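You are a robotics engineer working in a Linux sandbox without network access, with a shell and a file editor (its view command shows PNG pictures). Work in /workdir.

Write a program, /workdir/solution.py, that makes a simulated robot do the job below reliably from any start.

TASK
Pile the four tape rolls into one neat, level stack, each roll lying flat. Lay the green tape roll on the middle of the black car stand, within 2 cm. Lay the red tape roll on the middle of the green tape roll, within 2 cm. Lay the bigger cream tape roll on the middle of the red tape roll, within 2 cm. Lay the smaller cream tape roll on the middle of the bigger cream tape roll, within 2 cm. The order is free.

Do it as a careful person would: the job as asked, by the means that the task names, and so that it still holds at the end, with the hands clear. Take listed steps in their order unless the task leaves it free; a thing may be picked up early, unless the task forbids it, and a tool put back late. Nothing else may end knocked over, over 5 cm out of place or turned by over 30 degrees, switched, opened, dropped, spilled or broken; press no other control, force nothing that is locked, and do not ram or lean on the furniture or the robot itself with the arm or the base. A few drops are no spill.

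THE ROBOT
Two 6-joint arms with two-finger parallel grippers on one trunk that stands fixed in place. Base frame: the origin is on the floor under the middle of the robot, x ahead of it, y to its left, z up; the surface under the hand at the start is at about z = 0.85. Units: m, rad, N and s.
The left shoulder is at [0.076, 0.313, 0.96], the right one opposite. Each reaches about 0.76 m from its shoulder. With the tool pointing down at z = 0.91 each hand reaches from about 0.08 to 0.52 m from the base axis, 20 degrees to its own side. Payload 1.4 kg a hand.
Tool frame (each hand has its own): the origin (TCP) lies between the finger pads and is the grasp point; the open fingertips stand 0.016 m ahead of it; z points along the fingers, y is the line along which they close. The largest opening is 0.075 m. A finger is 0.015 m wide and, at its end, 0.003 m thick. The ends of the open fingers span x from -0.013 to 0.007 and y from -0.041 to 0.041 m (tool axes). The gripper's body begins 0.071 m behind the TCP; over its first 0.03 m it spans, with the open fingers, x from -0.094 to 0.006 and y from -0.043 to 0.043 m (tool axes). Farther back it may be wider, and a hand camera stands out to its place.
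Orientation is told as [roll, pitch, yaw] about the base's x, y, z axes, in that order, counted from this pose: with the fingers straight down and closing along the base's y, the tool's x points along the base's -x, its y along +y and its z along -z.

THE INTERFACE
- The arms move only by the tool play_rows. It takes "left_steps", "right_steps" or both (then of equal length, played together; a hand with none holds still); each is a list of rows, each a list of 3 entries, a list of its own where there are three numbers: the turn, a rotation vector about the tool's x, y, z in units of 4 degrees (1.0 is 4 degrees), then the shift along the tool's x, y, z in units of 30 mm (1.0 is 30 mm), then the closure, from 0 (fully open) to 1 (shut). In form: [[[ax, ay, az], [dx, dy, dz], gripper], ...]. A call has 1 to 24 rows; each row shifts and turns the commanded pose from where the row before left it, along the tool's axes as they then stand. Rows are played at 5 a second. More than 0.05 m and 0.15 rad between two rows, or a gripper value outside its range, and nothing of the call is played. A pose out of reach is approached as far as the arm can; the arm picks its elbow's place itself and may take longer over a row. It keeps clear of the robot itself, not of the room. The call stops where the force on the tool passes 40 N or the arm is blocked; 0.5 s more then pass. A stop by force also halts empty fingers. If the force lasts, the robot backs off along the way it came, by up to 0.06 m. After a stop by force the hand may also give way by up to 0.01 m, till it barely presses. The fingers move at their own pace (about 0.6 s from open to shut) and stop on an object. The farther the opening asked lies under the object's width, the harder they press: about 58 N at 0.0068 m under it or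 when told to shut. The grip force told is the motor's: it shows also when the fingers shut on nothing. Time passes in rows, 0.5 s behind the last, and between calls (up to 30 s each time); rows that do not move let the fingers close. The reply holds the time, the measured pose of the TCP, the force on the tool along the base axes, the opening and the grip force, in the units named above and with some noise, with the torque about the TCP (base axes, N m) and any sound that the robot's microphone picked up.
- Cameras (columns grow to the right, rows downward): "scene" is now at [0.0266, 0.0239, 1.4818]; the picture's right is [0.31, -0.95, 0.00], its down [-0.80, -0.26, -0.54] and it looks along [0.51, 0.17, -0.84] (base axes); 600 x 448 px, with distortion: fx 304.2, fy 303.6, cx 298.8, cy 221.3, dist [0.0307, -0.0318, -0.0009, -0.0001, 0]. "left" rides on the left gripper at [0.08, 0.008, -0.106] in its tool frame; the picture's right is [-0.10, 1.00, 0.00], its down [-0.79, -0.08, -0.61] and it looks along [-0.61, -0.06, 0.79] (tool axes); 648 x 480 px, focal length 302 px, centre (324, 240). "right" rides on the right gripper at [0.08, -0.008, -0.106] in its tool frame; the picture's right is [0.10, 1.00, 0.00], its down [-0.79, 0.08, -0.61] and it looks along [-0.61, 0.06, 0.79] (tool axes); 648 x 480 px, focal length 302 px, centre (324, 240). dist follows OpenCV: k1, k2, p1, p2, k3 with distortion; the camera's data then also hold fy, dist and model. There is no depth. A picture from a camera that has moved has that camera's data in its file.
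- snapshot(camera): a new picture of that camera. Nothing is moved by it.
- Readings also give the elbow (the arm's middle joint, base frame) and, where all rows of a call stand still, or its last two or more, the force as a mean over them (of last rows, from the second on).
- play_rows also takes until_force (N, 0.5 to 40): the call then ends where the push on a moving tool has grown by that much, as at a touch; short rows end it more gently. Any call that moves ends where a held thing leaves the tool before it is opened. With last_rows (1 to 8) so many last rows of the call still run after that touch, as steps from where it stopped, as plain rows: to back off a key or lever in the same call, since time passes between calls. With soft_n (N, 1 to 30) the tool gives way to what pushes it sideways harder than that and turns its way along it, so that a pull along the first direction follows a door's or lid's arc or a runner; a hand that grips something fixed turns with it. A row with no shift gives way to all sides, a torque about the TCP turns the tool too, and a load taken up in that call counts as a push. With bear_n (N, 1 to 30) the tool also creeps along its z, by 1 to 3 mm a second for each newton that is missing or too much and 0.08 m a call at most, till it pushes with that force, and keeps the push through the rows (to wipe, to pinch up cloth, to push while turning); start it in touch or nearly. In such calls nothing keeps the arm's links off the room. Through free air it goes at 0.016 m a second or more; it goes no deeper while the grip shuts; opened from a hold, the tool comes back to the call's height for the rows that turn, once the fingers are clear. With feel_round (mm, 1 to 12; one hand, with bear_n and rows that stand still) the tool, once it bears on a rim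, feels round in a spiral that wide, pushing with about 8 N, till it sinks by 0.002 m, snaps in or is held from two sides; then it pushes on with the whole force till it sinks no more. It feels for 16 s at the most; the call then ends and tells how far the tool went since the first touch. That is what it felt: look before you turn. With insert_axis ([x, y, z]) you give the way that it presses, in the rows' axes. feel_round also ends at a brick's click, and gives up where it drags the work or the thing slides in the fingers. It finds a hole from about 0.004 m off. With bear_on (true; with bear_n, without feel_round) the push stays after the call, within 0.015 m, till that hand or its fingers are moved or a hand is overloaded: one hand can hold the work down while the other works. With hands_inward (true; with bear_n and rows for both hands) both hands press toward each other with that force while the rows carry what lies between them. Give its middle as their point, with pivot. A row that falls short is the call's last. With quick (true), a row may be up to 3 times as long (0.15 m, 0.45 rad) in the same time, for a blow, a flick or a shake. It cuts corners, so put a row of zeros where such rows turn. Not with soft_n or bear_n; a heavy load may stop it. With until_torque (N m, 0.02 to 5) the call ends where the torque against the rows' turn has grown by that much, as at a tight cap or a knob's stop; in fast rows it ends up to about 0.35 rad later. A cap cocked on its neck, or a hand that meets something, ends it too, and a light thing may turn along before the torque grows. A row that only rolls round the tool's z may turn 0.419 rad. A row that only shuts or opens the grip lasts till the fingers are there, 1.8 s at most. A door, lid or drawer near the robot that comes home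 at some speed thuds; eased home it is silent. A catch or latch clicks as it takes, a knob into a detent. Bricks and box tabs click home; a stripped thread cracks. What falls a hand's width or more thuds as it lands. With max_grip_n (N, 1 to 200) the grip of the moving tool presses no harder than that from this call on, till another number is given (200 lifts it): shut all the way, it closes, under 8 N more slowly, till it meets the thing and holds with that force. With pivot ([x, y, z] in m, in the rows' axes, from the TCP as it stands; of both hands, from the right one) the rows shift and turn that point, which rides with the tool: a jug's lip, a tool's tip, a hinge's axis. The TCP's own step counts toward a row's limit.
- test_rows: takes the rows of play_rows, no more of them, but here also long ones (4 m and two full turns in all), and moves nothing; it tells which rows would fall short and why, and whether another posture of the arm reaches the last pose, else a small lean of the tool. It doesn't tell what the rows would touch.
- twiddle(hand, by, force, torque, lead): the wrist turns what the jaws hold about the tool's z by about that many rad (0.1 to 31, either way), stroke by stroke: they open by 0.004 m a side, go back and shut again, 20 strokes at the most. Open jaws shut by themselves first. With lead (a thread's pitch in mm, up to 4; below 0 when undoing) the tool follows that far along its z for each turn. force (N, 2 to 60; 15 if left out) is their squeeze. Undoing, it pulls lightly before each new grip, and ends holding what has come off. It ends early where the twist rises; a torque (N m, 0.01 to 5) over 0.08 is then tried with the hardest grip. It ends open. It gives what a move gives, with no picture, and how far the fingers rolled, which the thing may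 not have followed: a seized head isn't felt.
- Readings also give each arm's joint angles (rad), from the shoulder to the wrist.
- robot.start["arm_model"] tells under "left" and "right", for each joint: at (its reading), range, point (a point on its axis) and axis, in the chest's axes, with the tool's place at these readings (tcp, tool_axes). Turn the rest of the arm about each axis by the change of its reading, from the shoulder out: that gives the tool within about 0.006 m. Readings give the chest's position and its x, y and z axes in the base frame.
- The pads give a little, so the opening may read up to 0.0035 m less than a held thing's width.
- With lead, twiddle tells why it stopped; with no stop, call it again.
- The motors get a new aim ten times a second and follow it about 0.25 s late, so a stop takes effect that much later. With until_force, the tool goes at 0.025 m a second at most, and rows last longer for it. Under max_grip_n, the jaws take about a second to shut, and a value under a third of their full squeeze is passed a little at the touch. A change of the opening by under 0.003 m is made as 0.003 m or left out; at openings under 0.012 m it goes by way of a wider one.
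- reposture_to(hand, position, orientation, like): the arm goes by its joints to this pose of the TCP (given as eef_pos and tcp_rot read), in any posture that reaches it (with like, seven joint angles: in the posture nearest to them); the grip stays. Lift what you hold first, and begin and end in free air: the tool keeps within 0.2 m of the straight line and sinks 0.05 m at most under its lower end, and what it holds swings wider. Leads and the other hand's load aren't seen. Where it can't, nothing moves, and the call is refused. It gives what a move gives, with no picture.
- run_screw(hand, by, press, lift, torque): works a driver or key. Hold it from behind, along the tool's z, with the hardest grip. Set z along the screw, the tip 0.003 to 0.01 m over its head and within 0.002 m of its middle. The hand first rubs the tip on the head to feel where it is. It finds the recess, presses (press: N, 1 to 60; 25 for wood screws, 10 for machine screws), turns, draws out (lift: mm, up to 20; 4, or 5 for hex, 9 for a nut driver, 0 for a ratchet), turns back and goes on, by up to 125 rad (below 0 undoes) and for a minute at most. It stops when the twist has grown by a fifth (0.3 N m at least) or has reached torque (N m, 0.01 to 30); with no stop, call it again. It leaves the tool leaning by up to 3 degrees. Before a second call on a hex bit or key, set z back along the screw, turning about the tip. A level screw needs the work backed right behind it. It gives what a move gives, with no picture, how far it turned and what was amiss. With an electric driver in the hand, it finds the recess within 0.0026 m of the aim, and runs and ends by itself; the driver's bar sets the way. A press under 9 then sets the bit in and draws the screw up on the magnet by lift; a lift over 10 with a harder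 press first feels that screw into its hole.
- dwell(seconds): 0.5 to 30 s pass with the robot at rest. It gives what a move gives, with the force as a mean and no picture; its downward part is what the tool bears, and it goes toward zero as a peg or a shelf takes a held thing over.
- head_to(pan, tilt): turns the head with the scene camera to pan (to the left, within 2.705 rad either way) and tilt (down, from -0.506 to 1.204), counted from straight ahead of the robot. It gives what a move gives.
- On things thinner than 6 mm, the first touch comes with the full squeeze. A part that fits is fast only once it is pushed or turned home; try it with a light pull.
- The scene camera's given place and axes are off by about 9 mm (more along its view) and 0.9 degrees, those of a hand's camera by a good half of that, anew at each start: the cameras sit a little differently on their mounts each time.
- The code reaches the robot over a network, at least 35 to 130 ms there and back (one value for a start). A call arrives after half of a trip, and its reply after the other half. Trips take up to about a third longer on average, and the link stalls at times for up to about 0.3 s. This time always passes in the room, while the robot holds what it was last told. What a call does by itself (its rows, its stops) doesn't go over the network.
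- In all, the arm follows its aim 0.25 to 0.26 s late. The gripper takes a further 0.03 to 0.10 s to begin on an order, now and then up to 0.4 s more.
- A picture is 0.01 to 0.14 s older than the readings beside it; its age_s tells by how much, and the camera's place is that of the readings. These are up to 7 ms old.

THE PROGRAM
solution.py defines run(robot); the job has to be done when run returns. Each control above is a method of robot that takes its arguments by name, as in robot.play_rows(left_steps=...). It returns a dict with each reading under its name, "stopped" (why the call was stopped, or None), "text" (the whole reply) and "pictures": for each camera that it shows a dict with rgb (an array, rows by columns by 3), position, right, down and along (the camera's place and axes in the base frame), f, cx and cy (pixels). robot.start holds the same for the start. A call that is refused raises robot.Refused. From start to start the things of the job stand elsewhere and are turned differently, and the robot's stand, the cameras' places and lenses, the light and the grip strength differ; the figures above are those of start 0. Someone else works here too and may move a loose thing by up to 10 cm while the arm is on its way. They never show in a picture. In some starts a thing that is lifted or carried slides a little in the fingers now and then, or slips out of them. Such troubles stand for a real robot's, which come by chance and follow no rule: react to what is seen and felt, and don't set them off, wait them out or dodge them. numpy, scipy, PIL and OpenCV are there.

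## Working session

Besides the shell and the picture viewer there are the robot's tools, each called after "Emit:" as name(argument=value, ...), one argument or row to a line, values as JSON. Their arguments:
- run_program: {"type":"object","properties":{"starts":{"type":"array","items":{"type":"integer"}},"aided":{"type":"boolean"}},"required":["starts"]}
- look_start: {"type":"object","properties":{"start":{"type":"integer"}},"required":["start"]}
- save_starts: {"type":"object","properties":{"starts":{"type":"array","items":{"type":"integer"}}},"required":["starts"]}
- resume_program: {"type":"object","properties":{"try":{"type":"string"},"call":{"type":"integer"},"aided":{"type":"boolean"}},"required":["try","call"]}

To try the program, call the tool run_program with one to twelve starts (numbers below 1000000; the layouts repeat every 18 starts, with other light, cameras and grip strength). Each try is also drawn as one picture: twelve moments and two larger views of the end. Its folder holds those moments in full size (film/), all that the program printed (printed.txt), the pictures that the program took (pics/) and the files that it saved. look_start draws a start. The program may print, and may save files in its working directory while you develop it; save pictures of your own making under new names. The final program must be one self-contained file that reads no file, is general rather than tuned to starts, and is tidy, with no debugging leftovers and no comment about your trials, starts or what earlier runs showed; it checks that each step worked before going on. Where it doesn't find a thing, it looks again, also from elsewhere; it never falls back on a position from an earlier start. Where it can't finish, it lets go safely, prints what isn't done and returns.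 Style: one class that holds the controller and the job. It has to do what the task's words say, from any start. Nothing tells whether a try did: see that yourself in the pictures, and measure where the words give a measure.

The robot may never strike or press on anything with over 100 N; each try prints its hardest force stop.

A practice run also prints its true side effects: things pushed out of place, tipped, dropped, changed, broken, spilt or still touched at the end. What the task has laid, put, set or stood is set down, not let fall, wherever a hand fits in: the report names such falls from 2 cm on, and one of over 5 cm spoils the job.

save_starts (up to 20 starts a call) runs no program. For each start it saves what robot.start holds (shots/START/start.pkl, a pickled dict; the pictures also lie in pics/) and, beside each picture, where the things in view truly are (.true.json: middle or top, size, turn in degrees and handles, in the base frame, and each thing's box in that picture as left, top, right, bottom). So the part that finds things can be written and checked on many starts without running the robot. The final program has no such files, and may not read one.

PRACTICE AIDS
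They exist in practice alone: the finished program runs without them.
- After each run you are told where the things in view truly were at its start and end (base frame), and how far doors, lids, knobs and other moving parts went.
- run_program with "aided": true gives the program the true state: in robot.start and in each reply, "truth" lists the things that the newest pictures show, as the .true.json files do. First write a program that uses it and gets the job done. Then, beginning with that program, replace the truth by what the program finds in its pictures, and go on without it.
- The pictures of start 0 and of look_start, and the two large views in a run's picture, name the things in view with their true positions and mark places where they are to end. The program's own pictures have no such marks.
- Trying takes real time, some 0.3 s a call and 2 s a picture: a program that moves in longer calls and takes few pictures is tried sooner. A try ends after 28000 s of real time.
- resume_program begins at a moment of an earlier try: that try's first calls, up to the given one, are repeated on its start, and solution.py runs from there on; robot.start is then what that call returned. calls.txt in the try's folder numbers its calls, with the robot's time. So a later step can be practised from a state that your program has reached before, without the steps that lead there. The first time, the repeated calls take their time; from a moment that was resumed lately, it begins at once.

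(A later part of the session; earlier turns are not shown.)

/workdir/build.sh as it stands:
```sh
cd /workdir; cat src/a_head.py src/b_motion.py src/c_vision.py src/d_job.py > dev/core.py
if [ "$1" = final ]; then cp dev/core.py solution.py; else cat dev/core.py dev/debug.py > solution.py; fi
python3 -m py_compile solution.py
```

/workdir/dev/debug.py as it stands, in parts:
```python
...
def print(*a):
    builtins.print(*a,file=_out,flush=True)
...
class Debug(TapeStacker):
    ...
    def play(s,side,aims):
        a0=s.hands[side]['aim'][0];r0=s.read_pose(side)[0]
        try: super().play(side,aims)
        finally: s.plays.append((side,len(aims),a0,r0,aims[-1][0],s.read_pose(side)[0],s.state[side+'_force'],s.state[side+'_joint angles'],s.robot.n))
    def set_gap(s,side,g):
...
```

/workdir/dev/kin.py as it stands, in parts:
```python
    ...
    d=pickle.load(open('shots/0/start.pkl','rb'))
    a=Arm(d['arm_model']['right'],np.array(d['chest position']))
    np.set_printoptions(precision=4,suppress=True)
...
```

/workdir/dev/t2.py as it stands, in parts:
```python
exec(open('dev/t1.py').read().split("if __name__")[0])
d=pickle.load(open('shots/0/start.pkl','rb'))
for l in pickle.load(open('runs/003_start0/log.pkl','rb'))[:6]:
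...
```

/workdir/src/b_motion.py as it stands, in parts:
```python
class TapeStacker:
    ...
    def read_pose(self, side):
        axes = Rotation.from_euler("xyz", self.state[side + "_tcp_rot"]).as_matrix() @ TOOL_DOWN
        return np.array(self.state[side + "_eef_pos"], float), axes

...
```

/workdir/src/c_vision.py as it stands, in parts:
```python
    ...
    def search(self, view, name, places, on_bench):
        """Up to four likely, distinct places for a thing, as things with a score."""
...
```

Emit:
run_program(
  starts=[0,3,4,8],
  aided=true,
)

```text
start 0: the program ran to its end; ended at 220 s after 184 calls; force stops 0; side effects: none; picture: runs/005_start0/film.png
truly, at the start (base frame, m): insulating tape middle [0.419, 0.176, 0.859], turned 130.0 degrees; car stand middle [0.474, -0.004, 0.876], turned 24.0 degrees; insulating tape middle [0.534, 0.21, 0.859], turned -52.0 degrees; masking tape roll middle [0.599, 0.036, 0.864], turned 51.0 degrees; lining tape roll middle [0.621, -0.097, 0.856], turned 148.0 degrees; front left wheel middle [0.737, -0.302, 0.88], turned to -0.0 degrees (shut 0.0, open 360.0); suspension arm middle [0.764, -0.278, 0.874], turned to -0.0 degrees (shut 0.0, open 7.0); servo lead middle [0.771, -0.363, 0.861], turned to -0.0 degrees (shut 0.0, open 50.0); suspension arm middle [0.805, -0.229, 0.874], turned to -0.0 degrees (shut 0.0, open 7.0); spare wheel middle [0.615, 0.585, 0.863], turned -50.0 degrees; steering knuckle middle [0.818, -0.203, 0.881], turned to 0.0 degrees (shut 0.0, open 16.0); front right wheel middle [0.823, -0.198, 0.88], turned to 0.0 degrees (shut 0.0, open 360.0); used cable tie middle [0.631, 0.414, 0.852], turned -70.0 degrees; spare wheel middle [0.6, 0.675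, 0.863], turned -90.0 degrees; spare shock absorber middle [0.654, 0.488, 0.856], turned -78.0 degrees
truly, at the end (base frame, m): insulating tape middle [0.475, -0.005, 0.911], turned 113.0 degrees; car stand middle [0.474, -0.004, 0.876], turned 24.0 degrees; insulating tape middle [0.478, -0.006, 0.93], turned -77.0 degrees; masking tape roll middle [0.478, -0.005, 0.954], turned 52.0 degrees; lining tape roll middle [0.479, -0.003, 0.974], turned 163.0 degrees; spare wheel middle [0.615, 0.585, 0.863], turned -50.0 degrees; spare shock absorber middle [0.654, 0.488, 0.856], turned -78.0 degrees; spare wheel middle [0.6, 0.675, 0.863], turned -90.0 degrees
truly, parts that move: front left wheel turns from 0 (shut) to 360 (open) degrees: -0 at the start, -0 to -0 on the way, -0 at the end; suspension arm turns from 0 (shut) to 7 (open) degrees: -0 at the start, -0 to -0 on the way, -0 at the end; servo lead turns from 0 (shut) to 50 (open) degrees: -0 at the start, -0 to -0 on the way, -0 at the end; suspension arm turns from 0 (shut) to 7 (open) degrees: -0 at the start, -0 to -0 on the way, -0 at the end; steering knuckle turns from 0 (shut) to 16 (open) degrees: 0 at the start, 0 to 0 on the way, 0 at the end; front right wheel turns from 0 (shut) to 360 (open) degrees: 0 at the start, 0 to 0 on the way, 0 at the end; pickup wheel turns from 0 (shut) to 360 (open) degrees: -0 at the start, -0 to -0 on the way, -0 at the end; suspension arm turns from 0 (shut) to 7 (open) degrees: -0 at the start, -0 to -0 on the way, -0 at the end

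start 3: the program ran to its end; ended at 236 s after 203 calls; force stops 0; side effects: none; picture: runs/005_start3/film.png
truly, at the start (base frame, m): insulating tape middle [0.452, 0.253, 0.859], turned 152.0 degrees; car stand middle [0.37, 0.056, 0.876], turned 130.0 degrees; insulating tape middle [0.543, 0.217, 0.859], turned 86.0 degrees; masking tape roll middle [0.568, 0.026, 0.864], turned 176.0 degrees; lining tape roll middle [0.625, -0.006, 0.856], turned -92.0 degrees; front left wheel middle [0.687, -0.302, 0.88], turned to -0.0 degrees (shut 0.0, open 360.0); suspension arm middle [0.714, -0.278, 0.874], turned to -0.0 degrees (shut 0.0, open 7.0); suspension arm middle [0.755, -0.229, 0.874], turned to -0.0 degrees (shut 0.0, open 7.0); steering knuckle middle [0.768, -0.203, 0.881], turned to 0.0 degrees (shut 0.0, open 16.0); front right wheel middle [0.773, -0.198, 0.88], turned to 0.0 degrees (shut 0.0, open 360.0); rally car chassis middle [0.803, -0.31, 0.911], turned -39.0 degrees; battery pack middle [0.823, -0.285, 0.871], turned 141.0 degrees; rally car shell middle [0.752, -0.493, 0.89], turned -27.0 degrees; pickup wheel middle [0.743, -0.044, 0.878], turned to -0.0 degrees (shut 0.0, open 360.0); M3 by 12 screw middle [0.655, 0.049, 0.852], turned -15.0 degrees; motor fan middle [0.828, -0.36, 0.895], turned to -0.0 degrees (shut 0.0, open 360.0)
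truly, at the end (base frame, m): insulating tape middle [0.374, 0.056, 0.911], turned 120.0 degrees; car stand middle [0.37, 0.056, 0.876], turned 130.0 degrees; insulating tape middle [0.377, 0.055, 0.93], turned 69.0 degrees; masking tape roll middle [0.379, 0.054, 0.954], turned -179.0 degrees; lining tape roll middle [0.378, 0.055, 0.974], turned -71.0 degrees; spare wheel middle [0.565, 0.585, 0.863], turned -50.0 degrees; spare shock absorber middle [0.604, 0.488, 0.856], turned -78.0 degrees; spare wheel middle [0.55, 0.675, 0.863], turned -90.0 degrees; M3 by 10 screw middle [0.563, -0.185, 0.852], turned 40.0 degrees; spare wheel middle [0.645, 0.55, 0.863], turned 30.0 degrees; spare shock absorber middle [0.663, 0.441, 0.856], turned -23.0 degrees; M3 by 8 screw middle [0.576, -0.168, 0.852], turned -70.0 degrees
truly, parts that move: front left wheel turns from 0 (shut) to 360 (open) degrees: -0 at the start, -0 to -0 on the way, -0 at the end; suspension arm turns from 0 (shut) to 7 (open) degrees: -0 at the start, -0 to -0 on the way, -0 at the end; suspension arm turns from 0 (shut) to 7 (open) degrees: -0 at the start, -0 to -0 on the way, -0 at the end; steering knuckle turns from 0 (shut) to 16 (open) degrees: 0 at the start, 0 to 0 on the way, 0 at the end; front right wheel turns from 0 (shut) to 360 (open) degrees: 0 at the start, 0 to 0 on the way, 0 at the end; pickup wheel turns from 0 (shut) to 360 (open) degrees: -0 at the start, -0 to -0 on the way, -0 at the end; motor fan turns from 0 (shut) to 360 (open) degrees: -0 at the start, -0 to -0 on the way, -0 at the end; suspension arm turns from 0 (shut) to 7 (open) degrees: -0 at the start, -0 to -0 on the way, -0 at the end

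start 4: the program ran to its end; ended at 261 s after 223 calls; force stops 0; side effects: none; picture: runs/005_start4/film.png
truly, at the start (base frame, m): insulating tape middle [0.462, 0.159, 0.859], turned 50.0 degrees; car stand middle [0.462, -0.018, 0.876], turned 117.0 degrees; insulating tape middle [0.573, 0.205, 0.859], turned 77.0 degrees; masking tape roll middle [0.707, 0.125, 0.864], turned -22.0 degrees; lining tape roll middle [0.689, -0.095, 0.856], turned -161.0 degrees; M3 by 10 screw middle [0.613, -0.235, 0.852], turned 40.0 degrees; front left wheel middle [0.737, -0.352, 0.88], turned to -0.0 degrees (shut 0.0, open 360.0); steering knuckle middle [0.742, -0.347, 0.881], turned to 0.0 degrees (shut 0.0, open 16.0); suspension arm middle [0.764, -0.328, 0.874], turned to -0.0 degrees (shut 0.0, open 7.0); servo lead middle [0.771, -0.413, 0.861], turned to -0.0 degrees (shut 0.0, open 50.0); suspension arm middle [0.805, -0.279, 0.874], turned to -0.0 degrees (shut 0.0, open 7.0); steering knuckle middle [0.818, -0.253, 0.881], turned to 0.0 degrees (shut 0.0, open 16.0); front right wheel middle [0.823, -0.248, 0.88], turned to 0.0 degrees (shut 0.0, open 360.0); M3 by 12 screw middle [0.705, -0.001, 0.852], turned -15.0 degrees; M3 by 8 screw middle [0.686, 0.028, 0.852], turned 70.0 degrees; pickup wheel middle [0.793, -0.094, 0.878], turned to -0.0 degrees (shut 0.0, open 360.0)
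truly, at the end (base frame, m): insulating tape middle [0.46, -0.019, 0.911], turned 34.0 degrees; car stand middle [0.462, -0.018, 0.876], turned 117.0 degrees; insulating tape middle [0.46, -0.019, 0.93], turned 49.0 degrees; masking tape roll middle [0.459, -0.02, 0.954], turned -44.0 degrees; lining tape roll middle [0.461, -0.019, 0.974], turned -145.0 degrees; spare wheel middle [0.615, 0.535, 0.863], turned -50.0 degrees; spare shock absorber middle [0.654, 0.438, 0.856], turned -78.0 degrees; spare wheel middle [0.6, 0.625, 0.863], turned -90.0 degrees; M3 by 8 screw middle [0.626, -0.218, 0.852], turned -70.0 degrees
truly, parts that move: front left wheel turns from 0 (shut) to 360 (open) degrees: -0 at the start, -0 to -0 on the way, -0 at the end; steering knuckle turns from 0 (shut) to 16 (open) degrees: 0 at the start, 0 to 0 on the way, 0 at the end; suspension arm turns from 0 (shut) to 7 (open) degrees: -0 at the start, -0 to -0 on the way, -0 at the end; servo lead turns from 0 (shut) to 50 (open) degrees: -0 at the start, -0 to -0 on the way, -0 at the end; suspension arm turns from 0 (shut) to 7 (open) degrees: -0 at the start, -0 to -0 on the way, -0 at the end; steering knuckle turns from 0 (shut) to 16 (open) degrees: 0 at the start, 0 to 0 on the way, 0 at the end; front right wheel turns from 0 (shut) to 360 (open) degrees: 0 at the start, 0 to 0 on the way, 0 at the end; pickup wheel turns from 0 (shut) to 360 (open) degrees: -0 at the start, -0 to -0 on the way, -0 at the end

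start 8: the program ran to its end; ended at 204 s after 168 calls; force stops 0; side effects: none; picture: runs/005_start8/film.png
truly, at the start (base frame, m): insulating tape middle [0.401, 0.208, 0.859], turned 129.0 degrees; car stand middle [0.341, -0.052, 0.876], turned 126.0 degrees; insulating tape middle [0.544, 0.236, 0.859], turned -10.0 degrees; masking tape roll middle [0.623, 0.169, 0.864], turned 44.0 degrees; lining tape roll middle [0.553, 0.078, 0.856], turned 81.0 degrees; front left wheel middle [0.687, -0.302, 0.88], turned to -0.0 degrees (shut 0.0, open 360.0); steering knuckle middle [0.692, -0.297, 0.881], turned to 0.0 degrees (shut 0.0, open 16.0); suspension arm middle [0.714, -0.278, 0.874], turned to -0.0 degrees (shut 0.0, open 7.0); suspension arm middle [0.755, -0.229, 0.874], turned to -0.0 degrees (shut 0.0, open 7.0); steering knuckle middle [0.768, -0.203, 0.881], turned to 0.0 degrees (shut 0.0, open 16.0); front right wheel middle [0.773, -0.198, 0.88], turned to 0.0 degrees (shut 0.0, open 360.0); rally car chassis middle [0.803, -0.31, 0.911], turned -39.0 degrees; rally car shell middle [0.752, -0.493, 0.89], turned -27.0 degrees; battery pack middle [0.823, -0.285, 0.871], turned 141.0 degrees; pickup wheel middle [0.743, -0.044, 0.878], turned to -0.0 degrees (shut 0.0, open 360.0); M3 by 12 screw middle [0.655, 0.049, 0.852], turned -15.0 degrees
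truly, at the end (base frame, m): insulating tape middle [0.34, -0.053, 0.911], turned 93.0 degrees; car stand middle [0.341, -0.052, 0.876], turned 126.0 degrees; insulating tape middle [0.34, -0.054, 0.93], turned -63.0 degrees; masking tape roll middle [0.34, -0.054, 0.954], turned 12.0 degrees; lining tape roll middle [0.341, -0.055, 0.974], turned 55.0 degrees; spare wheel middle [0.565, 0.585, 0.863], turned -50.0 degrees; spare shock absorber middle [0.604, 0.488, 0.856], turned -78.0 degrees; M3 by 10 screw middle [0.563, -0.185, 0.852], turned 40.0 degrees; spare wheel middle [0.55, 0.675, 0.863], turned -90.0 degrees; spare shock absorber middle [0.663, 0.441, 0.856], turned -23.0 degrees; spare wheel middle [0.645, 0.55, 0.863], turned 30.0 degrees; M3 by 8 screw middle [0.576, -0.168, 0.852], turned -70.0 degrees
truly, parts that move: front left wheel turns from 0 (shut) to 360 (open) degrees: -0 at the start, -0 to -0 on the way, -0 at the end; steering knuckle turns from 0 (shut) to 16 (open) degrees: 0 at the start, 0 to 0 on the way, 0 at the end; suspension arm turns from 0 (shut) to 7 (open) degrees: -0 at the start, -0 to -0 on the way, -0 at the end; suspension arm turns from 0 (shut) to 7 (open) degrees: -0 at the start, -0 to -0 on the way, -0 at the end; steering knuckle turns from 0 (shut) to 16 (open) degrees: 0 at the start, 0 to 0 on the way, 0 at the end; front right wheel turns from 0 (shut) to 360 (open) degrees: 0 at the start, 0 to 0 on the way, 0 at the end; pickup wheel turns from 0 (shut) to 360 (open) degrees: -0 at the start, -0 to -0 on the way, -0 at the end; suspension arm turns from 0 (shut) to 7 (open) degrees: -0 at the start, -0 to -0 on the way, -0 at the end
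```

```bash
cd /workdir; cat > dev/sum.py <<'E'
import sys,glob,re
for d in sorted(glob.glob(f'runs/{sys.argv[1]}_start*'),key=lambda s:int(s.split('start')[1])):
    L=open(d+'/out.txt').read().split('\n')
    looks=sum(l.startswith(' #') for l in L)
    sup=lambda key:[float(re.search(r'sup ([\d.]+)',l).group(1)) for l in L if re.match(key,l)]
    h=sup(r'    held');o=sup(r'    (green|red|big|small|car)')
    offs=[re.search(r'(\d+) mm off its middle',l).group(1) for l in L if 'off its middle' in l]
    plans=[]
    for l in L:
        m=re.match(r'  plan (\w+).* (left|right) tilt (\d+) swing (-?\d+)',l)
        if m:
            if plans and plans[-1][0]==m.group(1)[0]: plans.pop()
            plans.append(m.group(1)[0]+':'+m.group(2)[0]+m.group(3)+'/'+m.group(4))
    print(d[5:],'looks',looks,'held sup %.2f'%min(h+[1]),'other %.2f'%min(o+[1]),'offs',','.join(offs),' '.join(plans),'DONE' if any('four rolls' in l for l in L) else 'NOT DONE')
    k='';n=0
    for l in L:
        if l.startswith(' #'): k=l.split()[0]
        if re.search('Looking again|!!|Not done|Trouble|Error|no longer|place .array',l) and n<int(sys.argv[2] if len(sys.argv)>2 else 8): print('     ',k,l.strip()[:170]); n+=1
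E
python3 dev/sum.py 005; sed -n '/plan big/,$p' runs/005_start4/out.txt | cut -c1-150 | head -120
```

```text
005_start0 looks 56 held sup 0.86 other 0.87 offs 2,1,1,0 g:l24/0 r:l24/0 b:l37/-12 s:r37/0 DONE
005_start3 looks 62 held sup 0.82 other 0.83 offs 3,3,0,1 g:l12/-0 r:l24/-0 b:l33/-12 s:r43/0 DONE
      #18 Looking again: the red roll is not where it was.
005_start4 looks 66 held sup 0.76 other 0.80 offs 3,1,1,0 g:l24/0 r:l24/0 b:l50/0 s:r48/0 DONE
005_start8 looks 50 held sup 0.77 other 0.78 offs 3,1,1,0 g:l12/0 r:l12/0 b:l33/-0 s:l24/0 DONE
  plan big cream roll left tilt 50 swing 0
  gap 0.068 -> 0.0678 0.1
 #33 call 108 t=130 left tcp [0.6766 0.1335 0.9525] F [-9.2, 1.9, -2.2] gap 0.0678
    big cream roll: [0.7068 0.122  0.8683] d [-0.8 -1.3  4.3] sl 0 sup 0.95 shown 1.00 sc 0.95 lean [-2.2  1.8  1.1] mount [-10.3  -1.2   3.4]
  plan big cream roll left tilt 50 swing 0
 #34 call 113 t=136 left tcp [0.7007 0.1227 0.9063] F [-8.8, 2.1, -1.7] gap 0.0678
    big cream roll: [0.7073 0.1216 0.8695] d [ 0.6 -0.4  1.2] sl 0 sup 0.92 shown 1.00 sc 0.95 lean [-2.1  1.3  1. ] 
 #35 call 115 t=137 left tcp [0.7017 0.1226 0.9123] F [-8.4, 1.1, -0.7] gap 0.0678
    big cream roll: [0.7077 0.1217 0.8696] d [0.4 0.  0.1] sl 0 sup 0.94 shown 1.00 sc 0.95 lean [-2.2  1.2  1.1] 
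 #36 call 119 t=141 left tcp [0.7011 0.1226 0.8725] F [2.6, -0.5, -0.7] gap 0.0678
    big cream roll: [0.7076 0.122  0.8705] d [-0.1  0.3  0.9] sl 0 sup 0.98 shown 1.00 sc 0.95 lean [-2.3  1.3  1.3] 
 #37 call 123 t=145 left tcp [0.7015 0.123  0.8805] F [6.2, -1.9, 0.9] gap 0.0678
    big cream roll: [0.7079 0.1225 0.8701] d [ 0.3  0.5 -0.3] sl 0 sup 0.85 shown 1.00 sc 0.95 lean [-2.3  0.8  1.2] 
 #38 call 126 t=147 left tcp [0.7012 0.1239 0.8793] F [-7.4, 2.1, -0.3] gap 0.0678
    big cream roll: [0.7082 0.1233 0.8694] d [ 0.3  0.9 -0.7] sl 0 sup 0.85 shown 1.00 sc 0.95 lean [-2.3  0.7  1.2] 
 #39 call 129 t=149 left tcp [0.7021 0.1244 0.877 ] F [-2.9, 0.1, 0.4] gap 0.0678
    big cream roll: [0.708  0.1241 0.8696] d [-0.3  0.8  0.2] sl 0 sup 0.90 shown 1.00 sc 0.95 lean [-2.4  0.8  1.3] 
  gap 0.0 -> 0.0381 16.8
 #40 call 132 t=155 left tcp [0.6999 0.1243 0.9083] F [-6.0, 1.6, -1.4] gap 0.0381
    held [0.703  0.1233 0.9024] in tool [ 2.4 -0.1  6.3] n [-0.8    0.009 -0.6  ] tilt 3.5 sup 0.88
  place (None, np.float64(-0.686279986894191))
 #41 call 134 t=160 left tcp [ 0.4361 -0.007   1.0296] F [1.9, -1.1, -0.1] gap 0.0381
    held [ 0.4387 -0.0091  1.0233] in tool [ 2.9 -0.   6.5] n [-0.816 -0.011 -0.577] tilt 2.5 sup 0.76
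    red roll: [ 0.4568 -0.0213  0.9359] d [0.2 3.6 5.3] sl 0 sup 0.99 shown 0.90 sc 0.94 lean [-2.6  1.2  1.6] mount [-10.2  -1.2   3.5]
 #42 call 139 t=165 left tcp [ 0.4525 -0.0194  0.9838] F [-2.8, 2.2, -1.4] gap 0.0381
    held [ 0.4568 -0.0228  0.9776] in tool [1.8 0.2 8. ] n [-0.798 -0.008 -0.602] tilt 1.7 sup 0.86
    red roll: [ 0.457  -0.0217  0.9359] d [ 0.1 -0.4  0. ] sl 0 sup 0.98 shown 1.00 sc 0.94 lean [-2.6  1.2  1.6] 
 #43 call 143 t=169 left tcp [ 0.4524 -0.0198  0.9746] F [-0.2, 0.0, 1.6] gap 0.0381
    held [ 0.4573 -0.0236  0.9682] in tool [1.4 0.3 8.8] n [-0.802 -0.01  -0.597] tilt 0.3 sup 0.84
    red roll: [ 0.4569 -0.0221  0.9356] d [-0.1 -0.5 -0.3] sl 0 sup 0.97 shown 0.81 sc 0.94 lean [-2.6  1.2  1.6] 
 #44 call 145 t=171 left tcp [ 0.4518 -0.0195  0.9665] F [0.2, -0.2, 1.8] gap 0.0381
    held [ 0.4567 -0.0233  0.9603] in tool [1.3 0.3 8.7] n [-0.8   -0.007 -0.6  ] tilt 0.4 sup 0.79
    red roll: [ 0.4571 -0.0225  0.9355] d [ 0.2 -0.4 -0. ] sl 0 sup 0.91 shown 0.43 sc 0.94 lean [-2.5  1.   1.6] 
  gap 0.068 -> 0.0682 0.1
 #45 call 148 t=175 left tcp [ 0.4512 -0.0186  1.01  ] F [0.2, 0.8, -2.9] gap 0.0682
    big cream roll: [ 0.4565 -0.0231  0.9595] d [-0.9 -0.4 -0.1] sl 0 sup 0.95 shown 1.00 sc 1.17 lean [-2.5  1.   1.5] mount [-10.2  -1.2   3.5]
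    red roll: [ 0.457  -0.022   0.9361] d [-0.1  0.5  0.6] sl 0 sup 0.94 shown 0.29 sc 0.94 lean [-2.5  1.   1.5] 
The big cream roll lies on the red roll, 1 mm off its middle.
 #46 call 151 t=181 scene [('i', 0.46, -0.019, 0.911), ('c', 0.462, -0.018, 0.876), ('i', 0.46, -0.019, 0.93), ('m', 0.459, -0.019, 0.954), ('l', 0.68
    scene 3 car s [ 0.457 -0.021  0.902] 0.81/0.91 | green [ 0.457 -0.024  0.912] 0.00/0.00 | red r [ 0.457 -0.024  0.931] 0.00/0.00 | big c [ 0.456 -
  plan small cream roll right tilt 46 swing -0
  gap 0.054 -> 0.0541 0.0
 #47 call 154 t=189 right tcp [ 0.66   -0.1116  0.9511] F [-8.0, -2.8, -1.2] gap 0.0541
    small cream roll: [ 0.6898 -0.0899  0.8578] d [0.7 9.8 1.4] sl 0 sup 0.86 shown 1.00 sc 0.91 lean [-1.7  2.1  1.8] mount [-9.7 -1.3  3.8]
  plan small cream roll right tilt 48 swing 0
 #48 call 159 t=195 right tcp [ 0.6841 -0.0922  0.8861] F [-6.1, -2.7, -1.8] gap 0.0541
    small cream roll: [ 0.6922 -0.0898  0.8611] d [2.4 0.1 3.2] sl 0 sup 0.89 shown 1.00 sc 0.98 lean [-2.   0.3  2.2] 
 #49 call 163 t=199 right tcp [ 0.688  -0.0913  0.9002] F [-12.3, -4.2, -1.5] gap 0.0541
    small cream roll: [ 0.6921 -0.0898  0.8605] d [-0.1  0.1 -0.6] sl 0 sup 0.92 shown 1.00 sc 0.98 lean [-2.1  0.4  2.3] 
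 #50 call 167 t=203 right tcp [ 0.686  -0.0917  0.8849] F [4.6, 0.6, 0.5] gap 0.0541
    small cream roll: [ 0.6921 -0.0898  0.8609] d [-0.  -0.   0.4] sl 0 sup 0.95 shown 1.00 sc 0.98 lean [-2.   0.4  2.2] 
 #51 call 171 t=206 right tcp [ 0.6857 -0.0921  0.8856] F [7.0, 2.2, 1.1] gap 0.0541
    small cream roll: [ 0.6921 -0.0902  0.8613] d [ 0.  -0.4  0.4] sl 0 sup 0.92 shown 1.00 sc 0.98 lean [-1.9  0.4  2.1] 
 #52 call 175 t=210 right tcp [ 0.6876 -0.092   0.8712] F [4.5, 1.1, 1.9] gap 0.0541
    small cream roll: [ 0.6924 -0.0907  0.8609] d [ 0.3 -0.5 -0.4] sl 0 sup 0.86 shown 1.00 sc 0.98 lean [-1.9  0.4  2.1] 
 #53 call 179 t=213 right tcp [ 0.6874 -0.0928  0.8714] F [9.4, 3.3, -0.8] gap 0.0541
    small cream roll: [ 0.6923 -0.0914  0.8612] d [-0.1 -0.7  0.3] sl 0 sup 0.86 shown 1.00 sc 0.98 lean [-1.8  0.3  2. ] 
 #54 call 183 t=216 right tcp [ 0.69   -0.092   0.8902] F [-9.1, -3.7, -0.8] gap 0.0541
    small cream roll: [ 0.6925 -0.0915  0.8602] d [ 0.1 -0.1 -1. ] sl 0 sup 0.92 shown 1.00 sc 0.98 lean [-1.8  0.2  2. ] 
 #55 call 187 t=220 right tcp [ 0.6876 -0.0932  0.8708] F [0.7, 0.6, 0.6] gap 0.0541
    small cream roll: [ 0.6926 -0.0917  0.8606] d [ 0.1 -0.2  0.4] sl 0 sup 0.86 shown 1.00 sc 0.98 lean [-1.8  0.2  2. ] 
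  gap 0.0 -> 0.0262 16.5
 #56 call 190 t=226 right tcp [ 0.6866 -0.0935  0.909 ] F [5.9, 2.5, 0.8] gap 0.0262
    held [ 0.6907 -0.0918  0.899 ] in tool [ 4.6  0.3 10. ] n [-0.745  0.006 -0.667] tilt 0.4 sup 0.83
  place (None, np.float64(0.609697774209799))
 #57 call 192 t=230 right tcp [ 0.4377 -0.038   1.0577] F [4.3, 1.3, 2.0] gap 0.0262
    held [ 0.4413 -0.0351  1.0475] in tool [ 4.4  0.3 10.2] n [-0.748  0.012 -0.663] tilt 0.5 sup 0.86
    big cream roll: [ 0.4597 -0.0169  0.9577] d [3.5 6.4 3.6] sl 0 sup 0.84 shown 0.92 sc 1.00 lean [-1.8  1.7  1.9] mount [-9.4 -1.3  3.8]
 #58 call 197 t=235 right tcp [ 0.457  -0.0203  1.0045] F [-1.8, -0.7, -3.2] gap 0.0262
    held [ 0.4611 -0.0169  0.9942] in tool [ 4.   0.3 10.8] n [-0.746  0.009 -0.666] tilt 0.7 sup 0.89
    big cream roll: [ 0.4634 -0.0169  0.9578] d [3.7 0.  0.1] sl 0 sup 0.95 shown 1.00 sc 1.00 lean [-1.8  0.8  1.9] 
 #59 call 201 t=239 right tcp [ 0.461  -0.0197  0.9956] F [-0.3, 0.9, 1.4] gap 0.0262
    held [ 0.4649 -0.0165  0.9855] in tool [ 4.3  0.3 10.4] n [-0.744  0.011 -0.668] tilt 0.6 sup 0.89
    big cream roll: [ 0.4631 -0.0168  0.9577] d [-0.3  0.1 -0. ] sl 0 sup 0.91 shown 0.83 sc 1.00 lean [-2.   0.9  2.1] 
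 #60 call 205 t=243 right tcp [ 0.4604 -0.0192  0.994 ] F [0.0, -0.7, -0.9] gap 0.0262
    held [ 0.4641 -0.0162  0.9839] in tool [ 4.4  0.2 10.3] n [-0.747  0.016 -0.665] tilt 0.2 sup 0.87
    big cream roll: [ 0.4626 -0.0157  0.9578] d [-0.5  1.1  0. ] sl 0 sup 0.94 shown 0.78 sc 1.00 lean [-2.   0.7  2.2] 
 #61 call 209 t=246 right tcp [ 0.4599 -0.0186  0.998 ] F [-0.4, -1.1, -0.5] gap 0.0262
    held [ 0.4641 -0.0152  0.9878] in tool [ 4.1  0.3 10.7] n [-0.745  0.012 -0.667] tilt 0.6 sup 0.86
    big cream roll: [ 0.4619 -0.0152  0.9578] d [-0.7  0.5  0. ] sl 0 sup 0.91 shown 0.95 sc 1.00 lean [-2.   0.5  2.2] 
 #62 call 213 t=249 right tcp [ 0.4579 -0.0188  0.9946] F [0.9, 1.0, 1.3] gap 0.0262
    held [ 0.4615 -0.0157  0.9845] in tool [ 4.4  0.3 10.2] n [-0.745  0.015 -0.667] tilt 0.2 sup 0.85
    big cream roll: [ 0.4619 -0.0144  0.9576] d [-0.   0.8 -0.2] sl 0 sup 0.92 shown 0.77 sc 1.00 lean [-2.   0.4  2.1] 
 #63 call 215 t=251 right tcp [ 0.4579 -0.0177  0.9914] F [0.7, 0.2, 2.0] gap 0.0262
    held [ 0.4621 -0.0143  0.9812] in tool [ 4.1  0.3 10.7] n [-0.746  0.01  -0.666] tilt 0.5 sup 0.88
    big cream roll: [ 0.4621 -0.0147  0.9575] d [ 0.2 -0.3 -0.2] sl 0 sup 0.95 shown 0.71 sc 1.00 lean [-1.8  0.1  2. ] 
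 #64 call 217 t=252 right tcp [ 0.459  -0.0167  0.9883] F [-0.3, -0.2, 2.3] gap 0.0262
    held [ 0.4612 -0.0151  0.9785] in tool [5.6 0.  8.4] n [-0.747  0.009 -0.664] tilt 1.0 sup 0.87
    big cream roll: [ 0.4621 -0.0144  0.9575] d [-0.   0.3 -0. ] sl 0 sup 0.88 shown 0.51 sc 1.00 lean [-2.   0.2  2.2] 
  gap 0.054 -> 0.0541 0.1
 #65 call 220 t=255 right tcp [ 0.459  -0.0176  1.0147] F [0.2, -0.2, -2.7] gap 0.0541
    small cream roll: [ 0.4633 -0.0161  0.9793] d [ 2.8 -0.9  1.3] sl 0 sup 0.94 shown 1.00 sc 1.11 lean [-1.7  0.3  1.8] mount [-9.4 -1.3  3.8]
    big cream roll: [ 0.4636 -0.0159  0.958 ] d [ 1.5 -1.5  0.6] sl 0 sup 0.87 shown 0.53 sc 1.00 lean [-1.7  0.3  1.8] 
The small cream roll lies on the big cream roll, 0 mm off its middle.
 #66 call 223 t=261 scene [('i', 0.46, -0.019, 0.911), ('c', 0.462, -0.018, 0.876), ('i', 0.46, -0.019, 0.93), ('m', 0.459, -0.02, 0.954), ('l', 0.461
    scene 4 car s [ 0.458 -0.019  0.902] 0.86/0.91 | green [ 0.458 -0.022  0.912] 0.00/0.00 | red r [ 0.457 -0.022  0.931] 0.00/0.00 | big c [ 0.456 -
The four rolls are stacked on the car stand.
```

```bash
cd /workdir; python3 - <<'E'
import pickle,numpy as np
np.set_printoptions(precision=1,suppress=True,linewidth=170)
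P=pickle.load(open('runs/005_start4/plays.pkl','rb'))
for side,n,a0,r0,a1,r1,F,q,c in P:
    if 152<c<190 or 192<c<218:
        b=np.arctan2(r1[1]-(0.3 if side=='left' else -0.3),r1[0]-0.06);R=np.array([[np.cos(b),np.sin(b),0],[-np.sin(b),np.cos(b),0],[0,0,1]])
        print(c,n,'daim',R@(a1-a0)*1e3,'dread',R@(r1-r0)*1e3,'lead',R@(a1-r1)*1e3,'z %.4f'%r1[2],'q',np.round(np.array(q)[[1,3,4]],3).tolist())
E
```

```text
153 18 daim [465.1 179.9 -76.1] dread [462.  176.6 -68.2] lead [ 1.4  2.5 -6.8] z 0.9507 q [0.944, 0.737, 0.649]
155 3 daim [ 26.9   8.7 -30.9] dread [ 25.2  10.3 -30.6] lead [ 3.2  0.9 -7.1] z 0.9201 q [1.011, 0.777, 0.473]
156 5 daim [  4.8   0.9 -31.1] dread [  8.7   1.  -26.6] lead [ -0.7   0.7 -11.6] z 0.8935 q [1.063, 0.785, 0.401]
157 2 daim [-3.8 -0.1 -4.5] dread [ -5.9  -0.1 -19.5] lead [1.4 0.7 3.4] z 0.8740 q [1.063, 0.848, 0.365]
158 3 daim [ 2.1 -0.  15. ] dread [ 1.3 -0.  11.4] lead [2.2 0.7 7. ] z 0.8854 q [1.063, 0.803, 0.41]
160 2 daim [ 3.1 -0.7  6.9] dread [ 6.2 -1.1 22.4] lead [-0.8  1.1 -8.5] z 0.9078 q [1.133, 0.578, 0.571]
161 3 daim [ -3.1   0.4 -15.5] dread [ -4.9   0.5 -32. ] lead [1. 1. 8.] z 0.8758 q [1.133, 0.684, 0.496]
162 4 daim [ 1.8 -0.1 16.5] dread [ 2.7 -0.3 23.7] lead [0.2 1.2 0.7] z 0.8995 q [1.134, 0.597, 0.564]
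164 2 daim [-0.9  0.3 -7.9] dread [ -1.9   0.5 -13.1] lead [1.3 0.9 6. ] z 0.8864 q [1.133, 0.644, 0.532]
165 2 daim [ 1.  -0.3  5.2] dread [ 2.6  0.2 12.3] lead [-0.3  0.4 -1.1] z 0.8987 q [1.133, 0.604, 0.555]
166 2 daim [-1.5 -0.5 -7.1] dread [ -2.7  -0.4 -13.9] lead [0.8 0.3 5.7] z 0.8848 q [1.131, 0.654, 0.524]
168 2 daim [ 1.1 -0.1  7.2] dread [ 1.1 -0.2 10.9] lead [0.8 0.4 2.1] z 0.8957 q [1.131, 0.614, 0.555]
169 2 daim [-0.   0.  -3.7] dread [ 0.3  0.  -0.1] lead [ 0.5  0.4 -1.5] z 0.8956 q [1.133, 0.614, 0.553]
170 2 daim [-0.3  0.  -3.6] dread [ -1.9   0.1 -10.6] lead [2.  0.3 5.6] z 0.8850 q [1.131, 0.653, 0.529]
172 3 daim [  1.4  -0.5 -11.6] dread [ 4.3 -0.5  1. ] lead [-0.9  0.3 -7. ] z 0.8860 q [1.133, 0.66, 0.497]
173 3 daim [ -2.9   0.  -12.6] dread [ -2.2   0.2 -15.5] lead [-1.5  0.1 -4. ] z 0.8705 q [1.122, 0.738, 0.435]
174 2 daim [-0.6 -0.2  2.9] dread [-0.1 -0.2  0.1] lead [-2.1  0.1 -1.2] z 0.8706 q [1.119, 0.742, 0.433]
176 2 daim [-0.4 -0.5  2.5] dread [ 0.  -0.3  0.3] lead [-2.5 -0.1  1. ] z 0.8709 q [1.117, 0.749, 0.428]
177 2 daim [-0.4 -0.2  2.2] dread [-0.2 -0.2  0. ] lead [-2.8 -0.2  3.2] z 0.8709 q [1.117, 0.749, 0.428]
178 2 daim [-0.3 -0.1  2.2] dread [-0.4 -0.1  0.2] lead [-2.6 -0.2  5.1] z 0.8711 q [1.114, 0.75, 0.428]
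180 2 daim [-0.1 -0.6  2.2] dread [-1.  -0.9  0. ] lead [-1.7  0.1  7.4] z 0.8711 q [1.11, 0.757, 0.428]
181 2 daim [0.9 0.3 2.2] dread [-2.5  0.1  2.1] lead [1.7 0.3 7.5] z 0.8732 q [1.11, 0.74, 0.457]
182 2 daim [3.4 0.2 0.1] dread [ 6.2  0.5 16.6] lead [-1.   0.  -8.9] z 0.8898 q [1.117, 0.679, 0.487]
184 4 daim [ -2.7  -0.5 -17.4] dread [ -2.6  -0.2 -19.6] lead [-1.1 -0.3 -6.7] z 0.8702 q [1.112, 0.761, 0.417]
185 2 daim [-0.1 -0.3  2.2] dread [ 0.  -0.3  0.2] lead [-1.2 -0.2 -4.8] z 0.8704 q [1.112, 0.761, 0.417]
186 2 daim [-0.1  0.   2. ] dread [-0.1  0.   0. ] lead [-1.2 -0.2 -2.8] z 0.8704 q [1.112, 0.761, 0.417]
188 4 daim [0. 0. 0.] dread [0.3 0.5 0.1] lead [-1.5 -0.8 -2.9] z 0.8705 q [1.112, 0.761, 0.417]
189 6 daim [ 1.2  0.8 42.9] dread [-1.  -0.4 38.3] lead [0.7 0.4 1.7] z 0.9088 q [1.11, 0.611, 0.571]
193 5 daim [ 31.2   3.2 -26.3] dread [ 22.6   1.2 -19.2] lead [ 3.6  3.  -4.7] z 1.0380 q [0.204, 1.578, 0.487]
194 5 daim [  3.7   2.9 -27.7] dread [  7.4   4.7 -26.7] lead [-0.   1.2 -5.7] z 1.0113 q [0.23, 1.653, 0.38]
195 2 daim [-3.7 -1.8 -1. ] dread [-3.6 -1.  -7.3] lead [-0.1  0.4  0.6] z 1.0040 q [0.23, 1.674, 0.375]
196 2 daim [-0.1 -0.8  6.3] dread [-0.3 -1.4  0.1] lead [0.1 1.  6.8] z 1.0041 q [0.23, 1.67, 0.38]
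198 3 daim [ 2.6 -1.5 -8.6] dread [ 0.3 -0.3  0.2] lead [ 2.3 -0.1 -2. ] z 1.0043 q [0.232, 1.67, 0.38]
199 3 daim [ 2.3 -1.1 -8.8] dread [ 4.1 -0.9 -4.4] lead [ 0.5 -0.4 -6.4] z 0.9999 q [0.246, 1.672, 0.358]
200 2 daim [-1.8 -0.2 -4.4] dread [-0.7 -0.3 -4.7] lead [-0.6 -0.3 -6.1] z 0.9952 q [0.244, 1.693, 0.339]
202 2 daim [-0.8  0.3  0.2] dread [-0.9 -0.1 -1.7] lead [-0.5  0.1 -4.2] z 0.9935 q [0.244, 1.696, 0.337]
203 2 daim [0.1 0.4 1.9] dread [-0.   0.5  0. ] lead [-0.3  0.  -2.3] z 0.9935 q [0.244, 1.696, 0.337]
204 2 daim [ 0.2 -0.1  1.9] dread [-0.   0.1  0. ] lead [-0.2 -0.2 -0.4] z 0.9935 q [0.244, 1.696, 0.337]
206 2 daim [0.4 0.9 1.9] dread [-0.7  0.2 -0.3] lead [0.9 0.5 1.8] z 0.9932 q [0.244, 1.695, 0.344]
207 2 daim [1.1 0.7 2.2] dread [1.4 0.2 4.3] lead [ 0.6  0.9 -0.3] z 0.9975 q [0.246, 1.681, 0.354]
208 2 daim [-0.3  0.5 -2.1] dread [0.  0.4 0. ] lead [ 0.3  1.  -2.4] z 0.9975 q [0.246, 1.681, 0.354]
210 2 daim [-1.   0.9 -2. ] dread [-0.4  0.5 -0.6] lead [-0.3  1.4 -3.8] z 0.9969 q [0.246, 1.681, 0.358]
211 2 daim [-0.6  0.4 -1.4] dread [-0.1  0.2 -0.1] lead [-0.8  1.6 -5.1] z 0.9968 q [0.246, 1.681, 0.358]
212 2 daim [-0.5  0.2 -1.3] dread [-1.4 -0.  -2.8] lead [-0.   1.8 -3.6] z 0.9940 q [0.246, 1.688, 0.356]
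214 2 daim [ 1.8  0.9 -6.8] dread [ 1.   1.2 -3.1] lead [ 0.9  1.6 -7.3] z 0.9909 q [0.248, 1.702, 0.335]
216 2 daim [ 0.3 -0.6 -3.8] dread [ 1.4  0.  -3.2] lead [-0.2  1.  -7.8] z 0.9877 q [0.251, 1.712, 0.316]
```

```bash
cd /workdir; python3 - <<'E'
s=open('dev/debug.py').read()
s=s.replace("a0=s.hands[side]['aim'][0];r0=s.read_pose(side)[0]","a0=s.hands[side]['aim'];r0=s.read_pose(side);q0=s.state[side+'_joint angles']")
s=s.replace("aims[-1][0],s.read_pose(side)[0],s.state[side+'_force'],s.state[side+'_joint angles'],s.robot.n)","aims,s.read_pose(side),s.state[side+'_force'],q0,s.state[side+'_joint angles'],s.robot.n,bool(s.held))")
open('dev/debug.py','w').write(s)
import pickle
d=pickle.load(open('shots/0/start.pkl','rb'));print(d['arm_model']['left'])
E
sh build.sh
```

```text
{'at': [-0.68522, 0.08831, 0.0, 1.51931, 1.52332, 1.57882, -0.68207], 'range': [[-2.58309, 3.01942], [-1.53589, 2.05949], [0.0, 0.0], [0.03491, 3.05433], [-1.53589, 1.53589], [0.03491, 3.10669], [-2.05949, 2.05949]], 'point': [[0.06, 0.3, -0.0409], [0.0755, 0.3126, 0.0], [0.0755, 0.3126, 0.0], [0.0935, 0.3274, 0.263], [0.2848, 0.4837, 0.3139], [0.316, 0.5092, 0.2403], [0.2855, 0.4847, 0.2046]], 'axis': [[0.0, 0.0, -1.0], [-0.6329, 0.7742, 0.0], [0.0, 0.0, 0.0], [-0.6329, 0.7742, 0.0], [-0.6329, 0.7742, 0.0], [0.7742, 0.6329, 0.0107], [-0.0032, -0.0131, 0.9999]], 'slides': [False, False, False, False, False, False, False], 'tcp': [0.2419, 0.4863, 0.0735], 'tool_axes': [[-1.0, -0.0032, -0.0032], [-0.0032, 0.9999, 0.0131], [0.0032, 0.0131, -0.9999]]}
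```

Emit:
run_program(
  starts=[12,13,14,17],
  aided=true,
)

```text
start 12: the program ran to its end; ended at 233 s after 194 calls; force stops 0; side effects: none; picture: runs/006_start12/film.png
truly, at the start (base frame, m): insulating tape middle [0.438, 0.201, 0.859], turned -177.0 degrees; car stand middle [0.417, -0.097, 0.876], turned 156.0 degrees; insulating tape middle [0.544, 0.201, 0.859], turned 11.0 degrees; masking tape roll middle [0.582, 0.087, 0.864], turned -127.0 degrees; lining tape roll middle [0.621, -0.007, 0.856], turned -12.0 degrees; front left wheel middle [0.687, -0.302, 0.88], turned to -0.0 degrees (shut 0.0, open 360.0); suspension arm middle [0.714, -0.278, 0.874], turned to -0.0 degrees (shut 0.0, open 7.0); servo lead middle [0.721, -0.363, 0.861], turned to -0.0 degrees (shut 0.0, open 50.0); steering knuckle middle [0.768, -0.203, 0.881], turned to 0.0 degrees (shut 0.0, open 16.0); spare wheel middle [0.565, 0.585, 0.863], turned -50.0 degrees; front right wheel middle [0.773, -0.198, 0.88], turned to 0.0 degrees (shut 0.0, open 360.0); rally car chassis middle [0.803, -0.31, 0.911], turned -39.0 degrees; spare wheel middle [0.55, 0.675, 0.863], turned -90.0 degrees; used cable tie middle [0.581, 0.414, 0.852], turned -70.0 degrees; spare shock absorber middle [0.604, 0.488, 0.856], turned -78.0 degrees; rally car shell middle [0.752, -0.493, 0.89], turned -27.0 degrees
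truly, at the end (base frame, m): insulating tape middle [0.421, -0.1, 0.911], turned 147.0 degrees; car stand middle [0.417, -0.097, 0.876], turned 156.0 degrees; insulating tape middle [0.424, -0.103, 0.93], turned -30.0 degrees; masking tape roll middle [0.425, -0.102, 0.954], turned -154.0 degrees; lining tape roll middle [0.425, -0.102, 0.974], turned -31.0 degrees; spare wheel middle [0.565, 0.585, 0.863], turned -50.0 degrees; spare shock absorber middle [0.604, 0.488, 0.856], turned -78.0 degrees; spare wheel middle [0.55, 0.675, 0.863], turned -90.0 degrees; M3 by 10 screw middle [0.563, -0.185, 0.852], turned 40.0 degrees; spare shock absorber middle [0.663, 0.441, 0.856], turned -23.0 degrees; spare wheel middle [0.645, 0.55, 0.863], turned 30.0 degrees
truly, parts that move: front left wheel turns from 0 (shut) to 360 (open) degrees: -0 at the start, -0 to -0 on the way, -0 at the end; suspension arm turns from 0 (shut) to 7 (open) degrees: -0 at the start, -0 to -0 on the way, -0 at the end; servo lead turns from 0 (shut) to 50 (open) degrees: -0 at the start, -0 to -0 on the way, -0 at the end; steering knuckle turns from 0 (shut) to 16 (open) degrees: 0 at the start, 0 to 0 on the way, 0 at the end; front right wheel turns from 0 (shut) to 360 (open) degrees: 0 at the start, 0 to 0 on the way, 0 at the end; pickup wheel turns from 0 (shut) to 360 (open) degrees: -0 at the start, -0 to -0 on the way, -0 at the end; pickup wheel turns from 0 (shut) to 360 (open) degrees: -0 at the start, -0 to -0 on the way, -0 at the end; pickup wheel turns from 0 (shut) to 360 (open) degrees: -0 at the start, -0 to -0 on the way, -0 at the end

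start 13: the program ran to its end; ended at 256 s after 210 calls; force stops 0; side effects: none; picture: runs/006_start13/film.png
truly, at the start (base frame, m): insulating tape middle [0.391, 0.133, 0.859], turned 91.0 degrees; car stand middle [0.334, -0.048, 0.876], turned -113.0 degrees; insulating tape middle [0.483, 0.162, 0.859], turned -143.0 degrees; masking tape roll middle [0.667, 0.127, 0.864], turned -176.0 degrees; lining tape roll middle [0.574, -0.113, 0.856], turned 66.0 degrees; M3 by 10 screw middle [0.563, -0.235, 0.852], turned 40.0 degrees; front left wheel middle [0.687, -0.352, 0.88], turned to -0.0 degrees (shut 0.0, open 360.0); suspension arm middle [0.714, -0.328, 0.874], turned to -0.0 degrees (shut 0.0, open 7.0); servo lead middle [0.721, -0.413, 0.861], turned to -0.0 degrees (shut 0.0, open 50.0); spare wheel middle [0.565, 0.535, 0.863], turned -50.0 degrees; spare wheel middle [0.55, 0.625, 0.863], turned -90.0 degrees; front right wheel middle [0.773, -0.248, 0.88], turned to 0.0 degrees (shut 0.0, open 360.0); M3 by 12 screw middle [0.655, -0.001, 0.852], turned -15.0 degrees; used cable tie middle [0.581, 0.364, 0.852], turned -70.0 degrees; spare shock absorber middle [0.604, 0.438, 0.856], turned -78.0 degrees; pickup wheel middle [0.743, -0.094, 0.878], turned to -0.0 degrees (shut 0.0, open 360.0)
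truly, at the end (base frame, m): insulating tape middle [0.337, -0.051, 0.911], turned 55.0 degrees; car stand middle [0.334, -0.048, 0.876], turned -113.0 degrees; insulating tape middle [0.335, -0.056, 0.93], turned -177.0 degrees; masking tape roll middle [0.337, -0.058, 0.954], turned 147.0 degrees; lining tape roll middle [0.339, -0.057, 0.974], turned 78.0 degrees; spare wheel middle [0.565, 0.535, 0.863], turned -50.0 degrees; spare shock absorber middle [0.604, 0.438, 0.856], turned -78.0 degrees; spare wheel middle [0.55, 0.625, 0.863], turned -90.0 degrees; spare wheel middle [0.645, 0.5, 0.863], turned 30.0 degrees; spare shock absorber middle [0.663, 0.391, 0.856], turned -23.0 degrees; spare wheel middle [0.638, 0.605, 0.863], turned -10.0 degrees; front left wheel middle [0.687, -0.352, 0.88], turned to -0.0 degrees (shut 0.0, open 360.0)
truly, parts that move: front left wheel turns from 0 (shut) to 360 (open) degrees: -0 at the start, -0 to -0 on the way, -0 at the end; suspension arm turns from 0 (shut) to 7 (open) degrees: -0 at the start, -0 to -0 on the way, -0 at the end; servo lead turns from 0 (shut) to 50 (open) degrees: -0 at the start, -0 to -0 on the way, -0 at the end; front right wheel turns from 0 (shut) to 360 (open) degrees: 0 at the start, 0 to 0 on the way, 0 at the end; pickup wheel turns from 0 (shut) to 360 (open) degrees: -0 at the start, -0 to -0 on the way, -0 at the end; steering knuckle turns from 0 (shut) to 16 (open) degrees: 0 at the start, 0 to 0 on the way, 0 at the end; pickup wheel turns from 0 (shut) to 360 (open) degrees: -0 at the start, -0 to -0 on the way, -0 at the end; pickup wheel turns from 0 (shut) to 360 (open) degrees: -0 at the start, -0 to -0 on the way, -0 at the end

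start 14: the program ran to its end; ended at 761 s after 572 calls; force stops 0; side effects: none; picture: runs/006_start14/film.png
truly, at the start (base frame, m): insulating tape middle [0.476, 0.16, 0.859], turned 9.0 degrees; car stand middle [0.479, -0.048, 0.876], turned 93.0 degrees; insulating tape middle [0.59, 0.207, 0.859], turned -16.0 degrees; masking tape roll middle [0.669, 0.219, 0.864], turned 148.0 degrees; lining tape roll middle [0.709, -0.086, 0.856], turned -17.0 degrees; front left wheel middle [0.737, -0.302, 0.88], turned to -0.0 degrees (shut 0.0, open 360.0); steering knuckle middle [0.742, -0.297, 0.881], turned to 0.0 degrees (shut 0.0, open 16.0); suspension arm middle [0.764, -0.278, 0.874], turned to -0.0 degrees (shut 0.0, open 7.0); servo lead middle [0.771, -0.363, 0.861], turned to -0.0 degrees (shut 0.0, open 50.0); suspension arm middle [0.805, -0.229, 0.874], turned to -0.0 degrees (shut 0.0, open 7.0); steering knuckle middle [0.818, -0.203, 0.881], turned to 0.0 degrees (shut 0.0, open 16.0); front right wheel middle [0.823, -0.198, 0.88], turned to 0.0 degrees (shut 0.0, open 360.0)
truly, at the end (base frame, m): insulating tape middle [0.481, -0.049, 0.911], turned -17.0 degrees; car stand middle [0.479, -0.048, 0.876], turned 93.0 degrees; insulating tape middle [0.482, -0.051, 0.93], turned -46.0 degrees; masking tape roll middle [0.482, -0.051, 0.954], turned 114.0 degrees; lining tape roll middle [0.709, -0.086, 0.856], turned -17.0 degrees; spare wheel middle [0.615, 0.585, 0.863], turned -50.0 degrees; spare shock absorber middle [0.654, 0.488, 0.856], turned -78.0 degrees; spare wheel middle [0.6, 0.675, 0.863], turned -90.0 degrees
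truly, parts that move: front left wheel turns from 0 (shut) to 360 (open) degrees: -0 at the start, -0 to -0 on the way, -0 at the end; steering knuckle turns from 0 (shut) to 16 (open) degrees: 0 at the start, 0 to 0 on the way, 0 at the end; suspension arm turns from 0 (shut) to 7 (open) degrees: -0 at the start, -0 to -0 on the way, -0 at the end; servo lead turns from 0 (shut) to 50 (open) degrees: -0 at the start, -0 to -0 on the way, 0 at the end; suspension arm turns from 0 (shut) to 7 (open) degrees: -0 at the start, -0 to -0 on the way, -0 at the end; steering knuckle turns from 0 (shut) to 16 (open) degrees: 0 at the start, 0 to 0 on the way, 0 at the end; front right wheel turns from 0 (shut) to 360 (open) degrees: 0 at the start, 0 to 0 on the way, 0 at the end; pickup wheel turns from 0 (shut) to 360 (open) degrees: -0 at the start, -0 to -0 on the way, -0 at the end

start 17: the program ran to its end; ended at 237 s after 202 calls; force stops 0; side effects: none; picture: runs/006_start17/film.png
truly, at the start (base frame, m): insulating tape middle [0.417, 0.208, 0.859], turned -127.0 degrees; car stand middle [0.434, 0.021, 0.876], turned 162.0 degrees; insulating tape middle [0.573, 0.176, 0.859], turned -96.0 degrees; masking tape roll middle [0.686, 0.15, 0.864], turned -158.0 degrees; lining tape roll middle [0.678, -0.047, 0.856], turned -128.0 degrees; front left wheel middle [0.787, -0.302, 0.88], turned to -0.0 degrees (shut 0.0, open 360.0); steering knuckle middle [0.792, -0.297, 0.881], turned to 0.0 degrees (shut 0.0, open 16.0); suspension arm middle [0.814, -0.278, 0.874], turned to -0.0 degrees (shut 0.0, open 7.0); servo lead middle [0.821, -0.363, 0.861], turned to -0.0 degrees (shut 0.0, open 50.0)
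truly, at the end (base frame, m): insulating tape middle [0.433, 0.013, 0.911], turned -85.0 degrees; car stand middle [0.431, 0.016, 0.876], turned 163.0 degrees; insulating tape middle [0.436, 0.011, 0.93], turned -116.0 degrees; masking tape roll middle [0.438, 0.01, 0.954], turned 176.0 degrees; lining tape roll middle [0.439, 0.011, 0.974], turned -109.0 degrees
truly, parts that move: front left wheel turns from 0 (shut) to 360 (open) degrees: -0 at the start, -0 to -0 on the way, -0 at the end; steering knuckle turns from 0 (shut) to 16 (open) degrees: 0 at the start, 0 to 0 on the way, 0 at the end; suspension arm turns from 0 (shut) to 7 (open) degrees: -0 at the start, -0 to -0 on the way, -0 at the end; servo lead turns from 0 (shut) to 50 (open) degrees: -0 at the start, -0 to -0 on the way, -0 at the end; pickup wheel turns from 0 (shut) to 360 (open) degrees: -0 at the start, -0 to -0 on the way, -0 at the end; pickup wheel turns from 0 (shut) to 360 (open) degrees: -0 at the start, -0 to -0 on the way, -0 at the end; pickup wheel turns from 0 (shut) to 360 (open) degrees: -0 at the start, -0 to -0 on the way, -0 at the end; front right wheel turns from 0 (shut) to 360 (open) degrees: 0 at the start, 0 to 0 on the way, 0 at the end
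```

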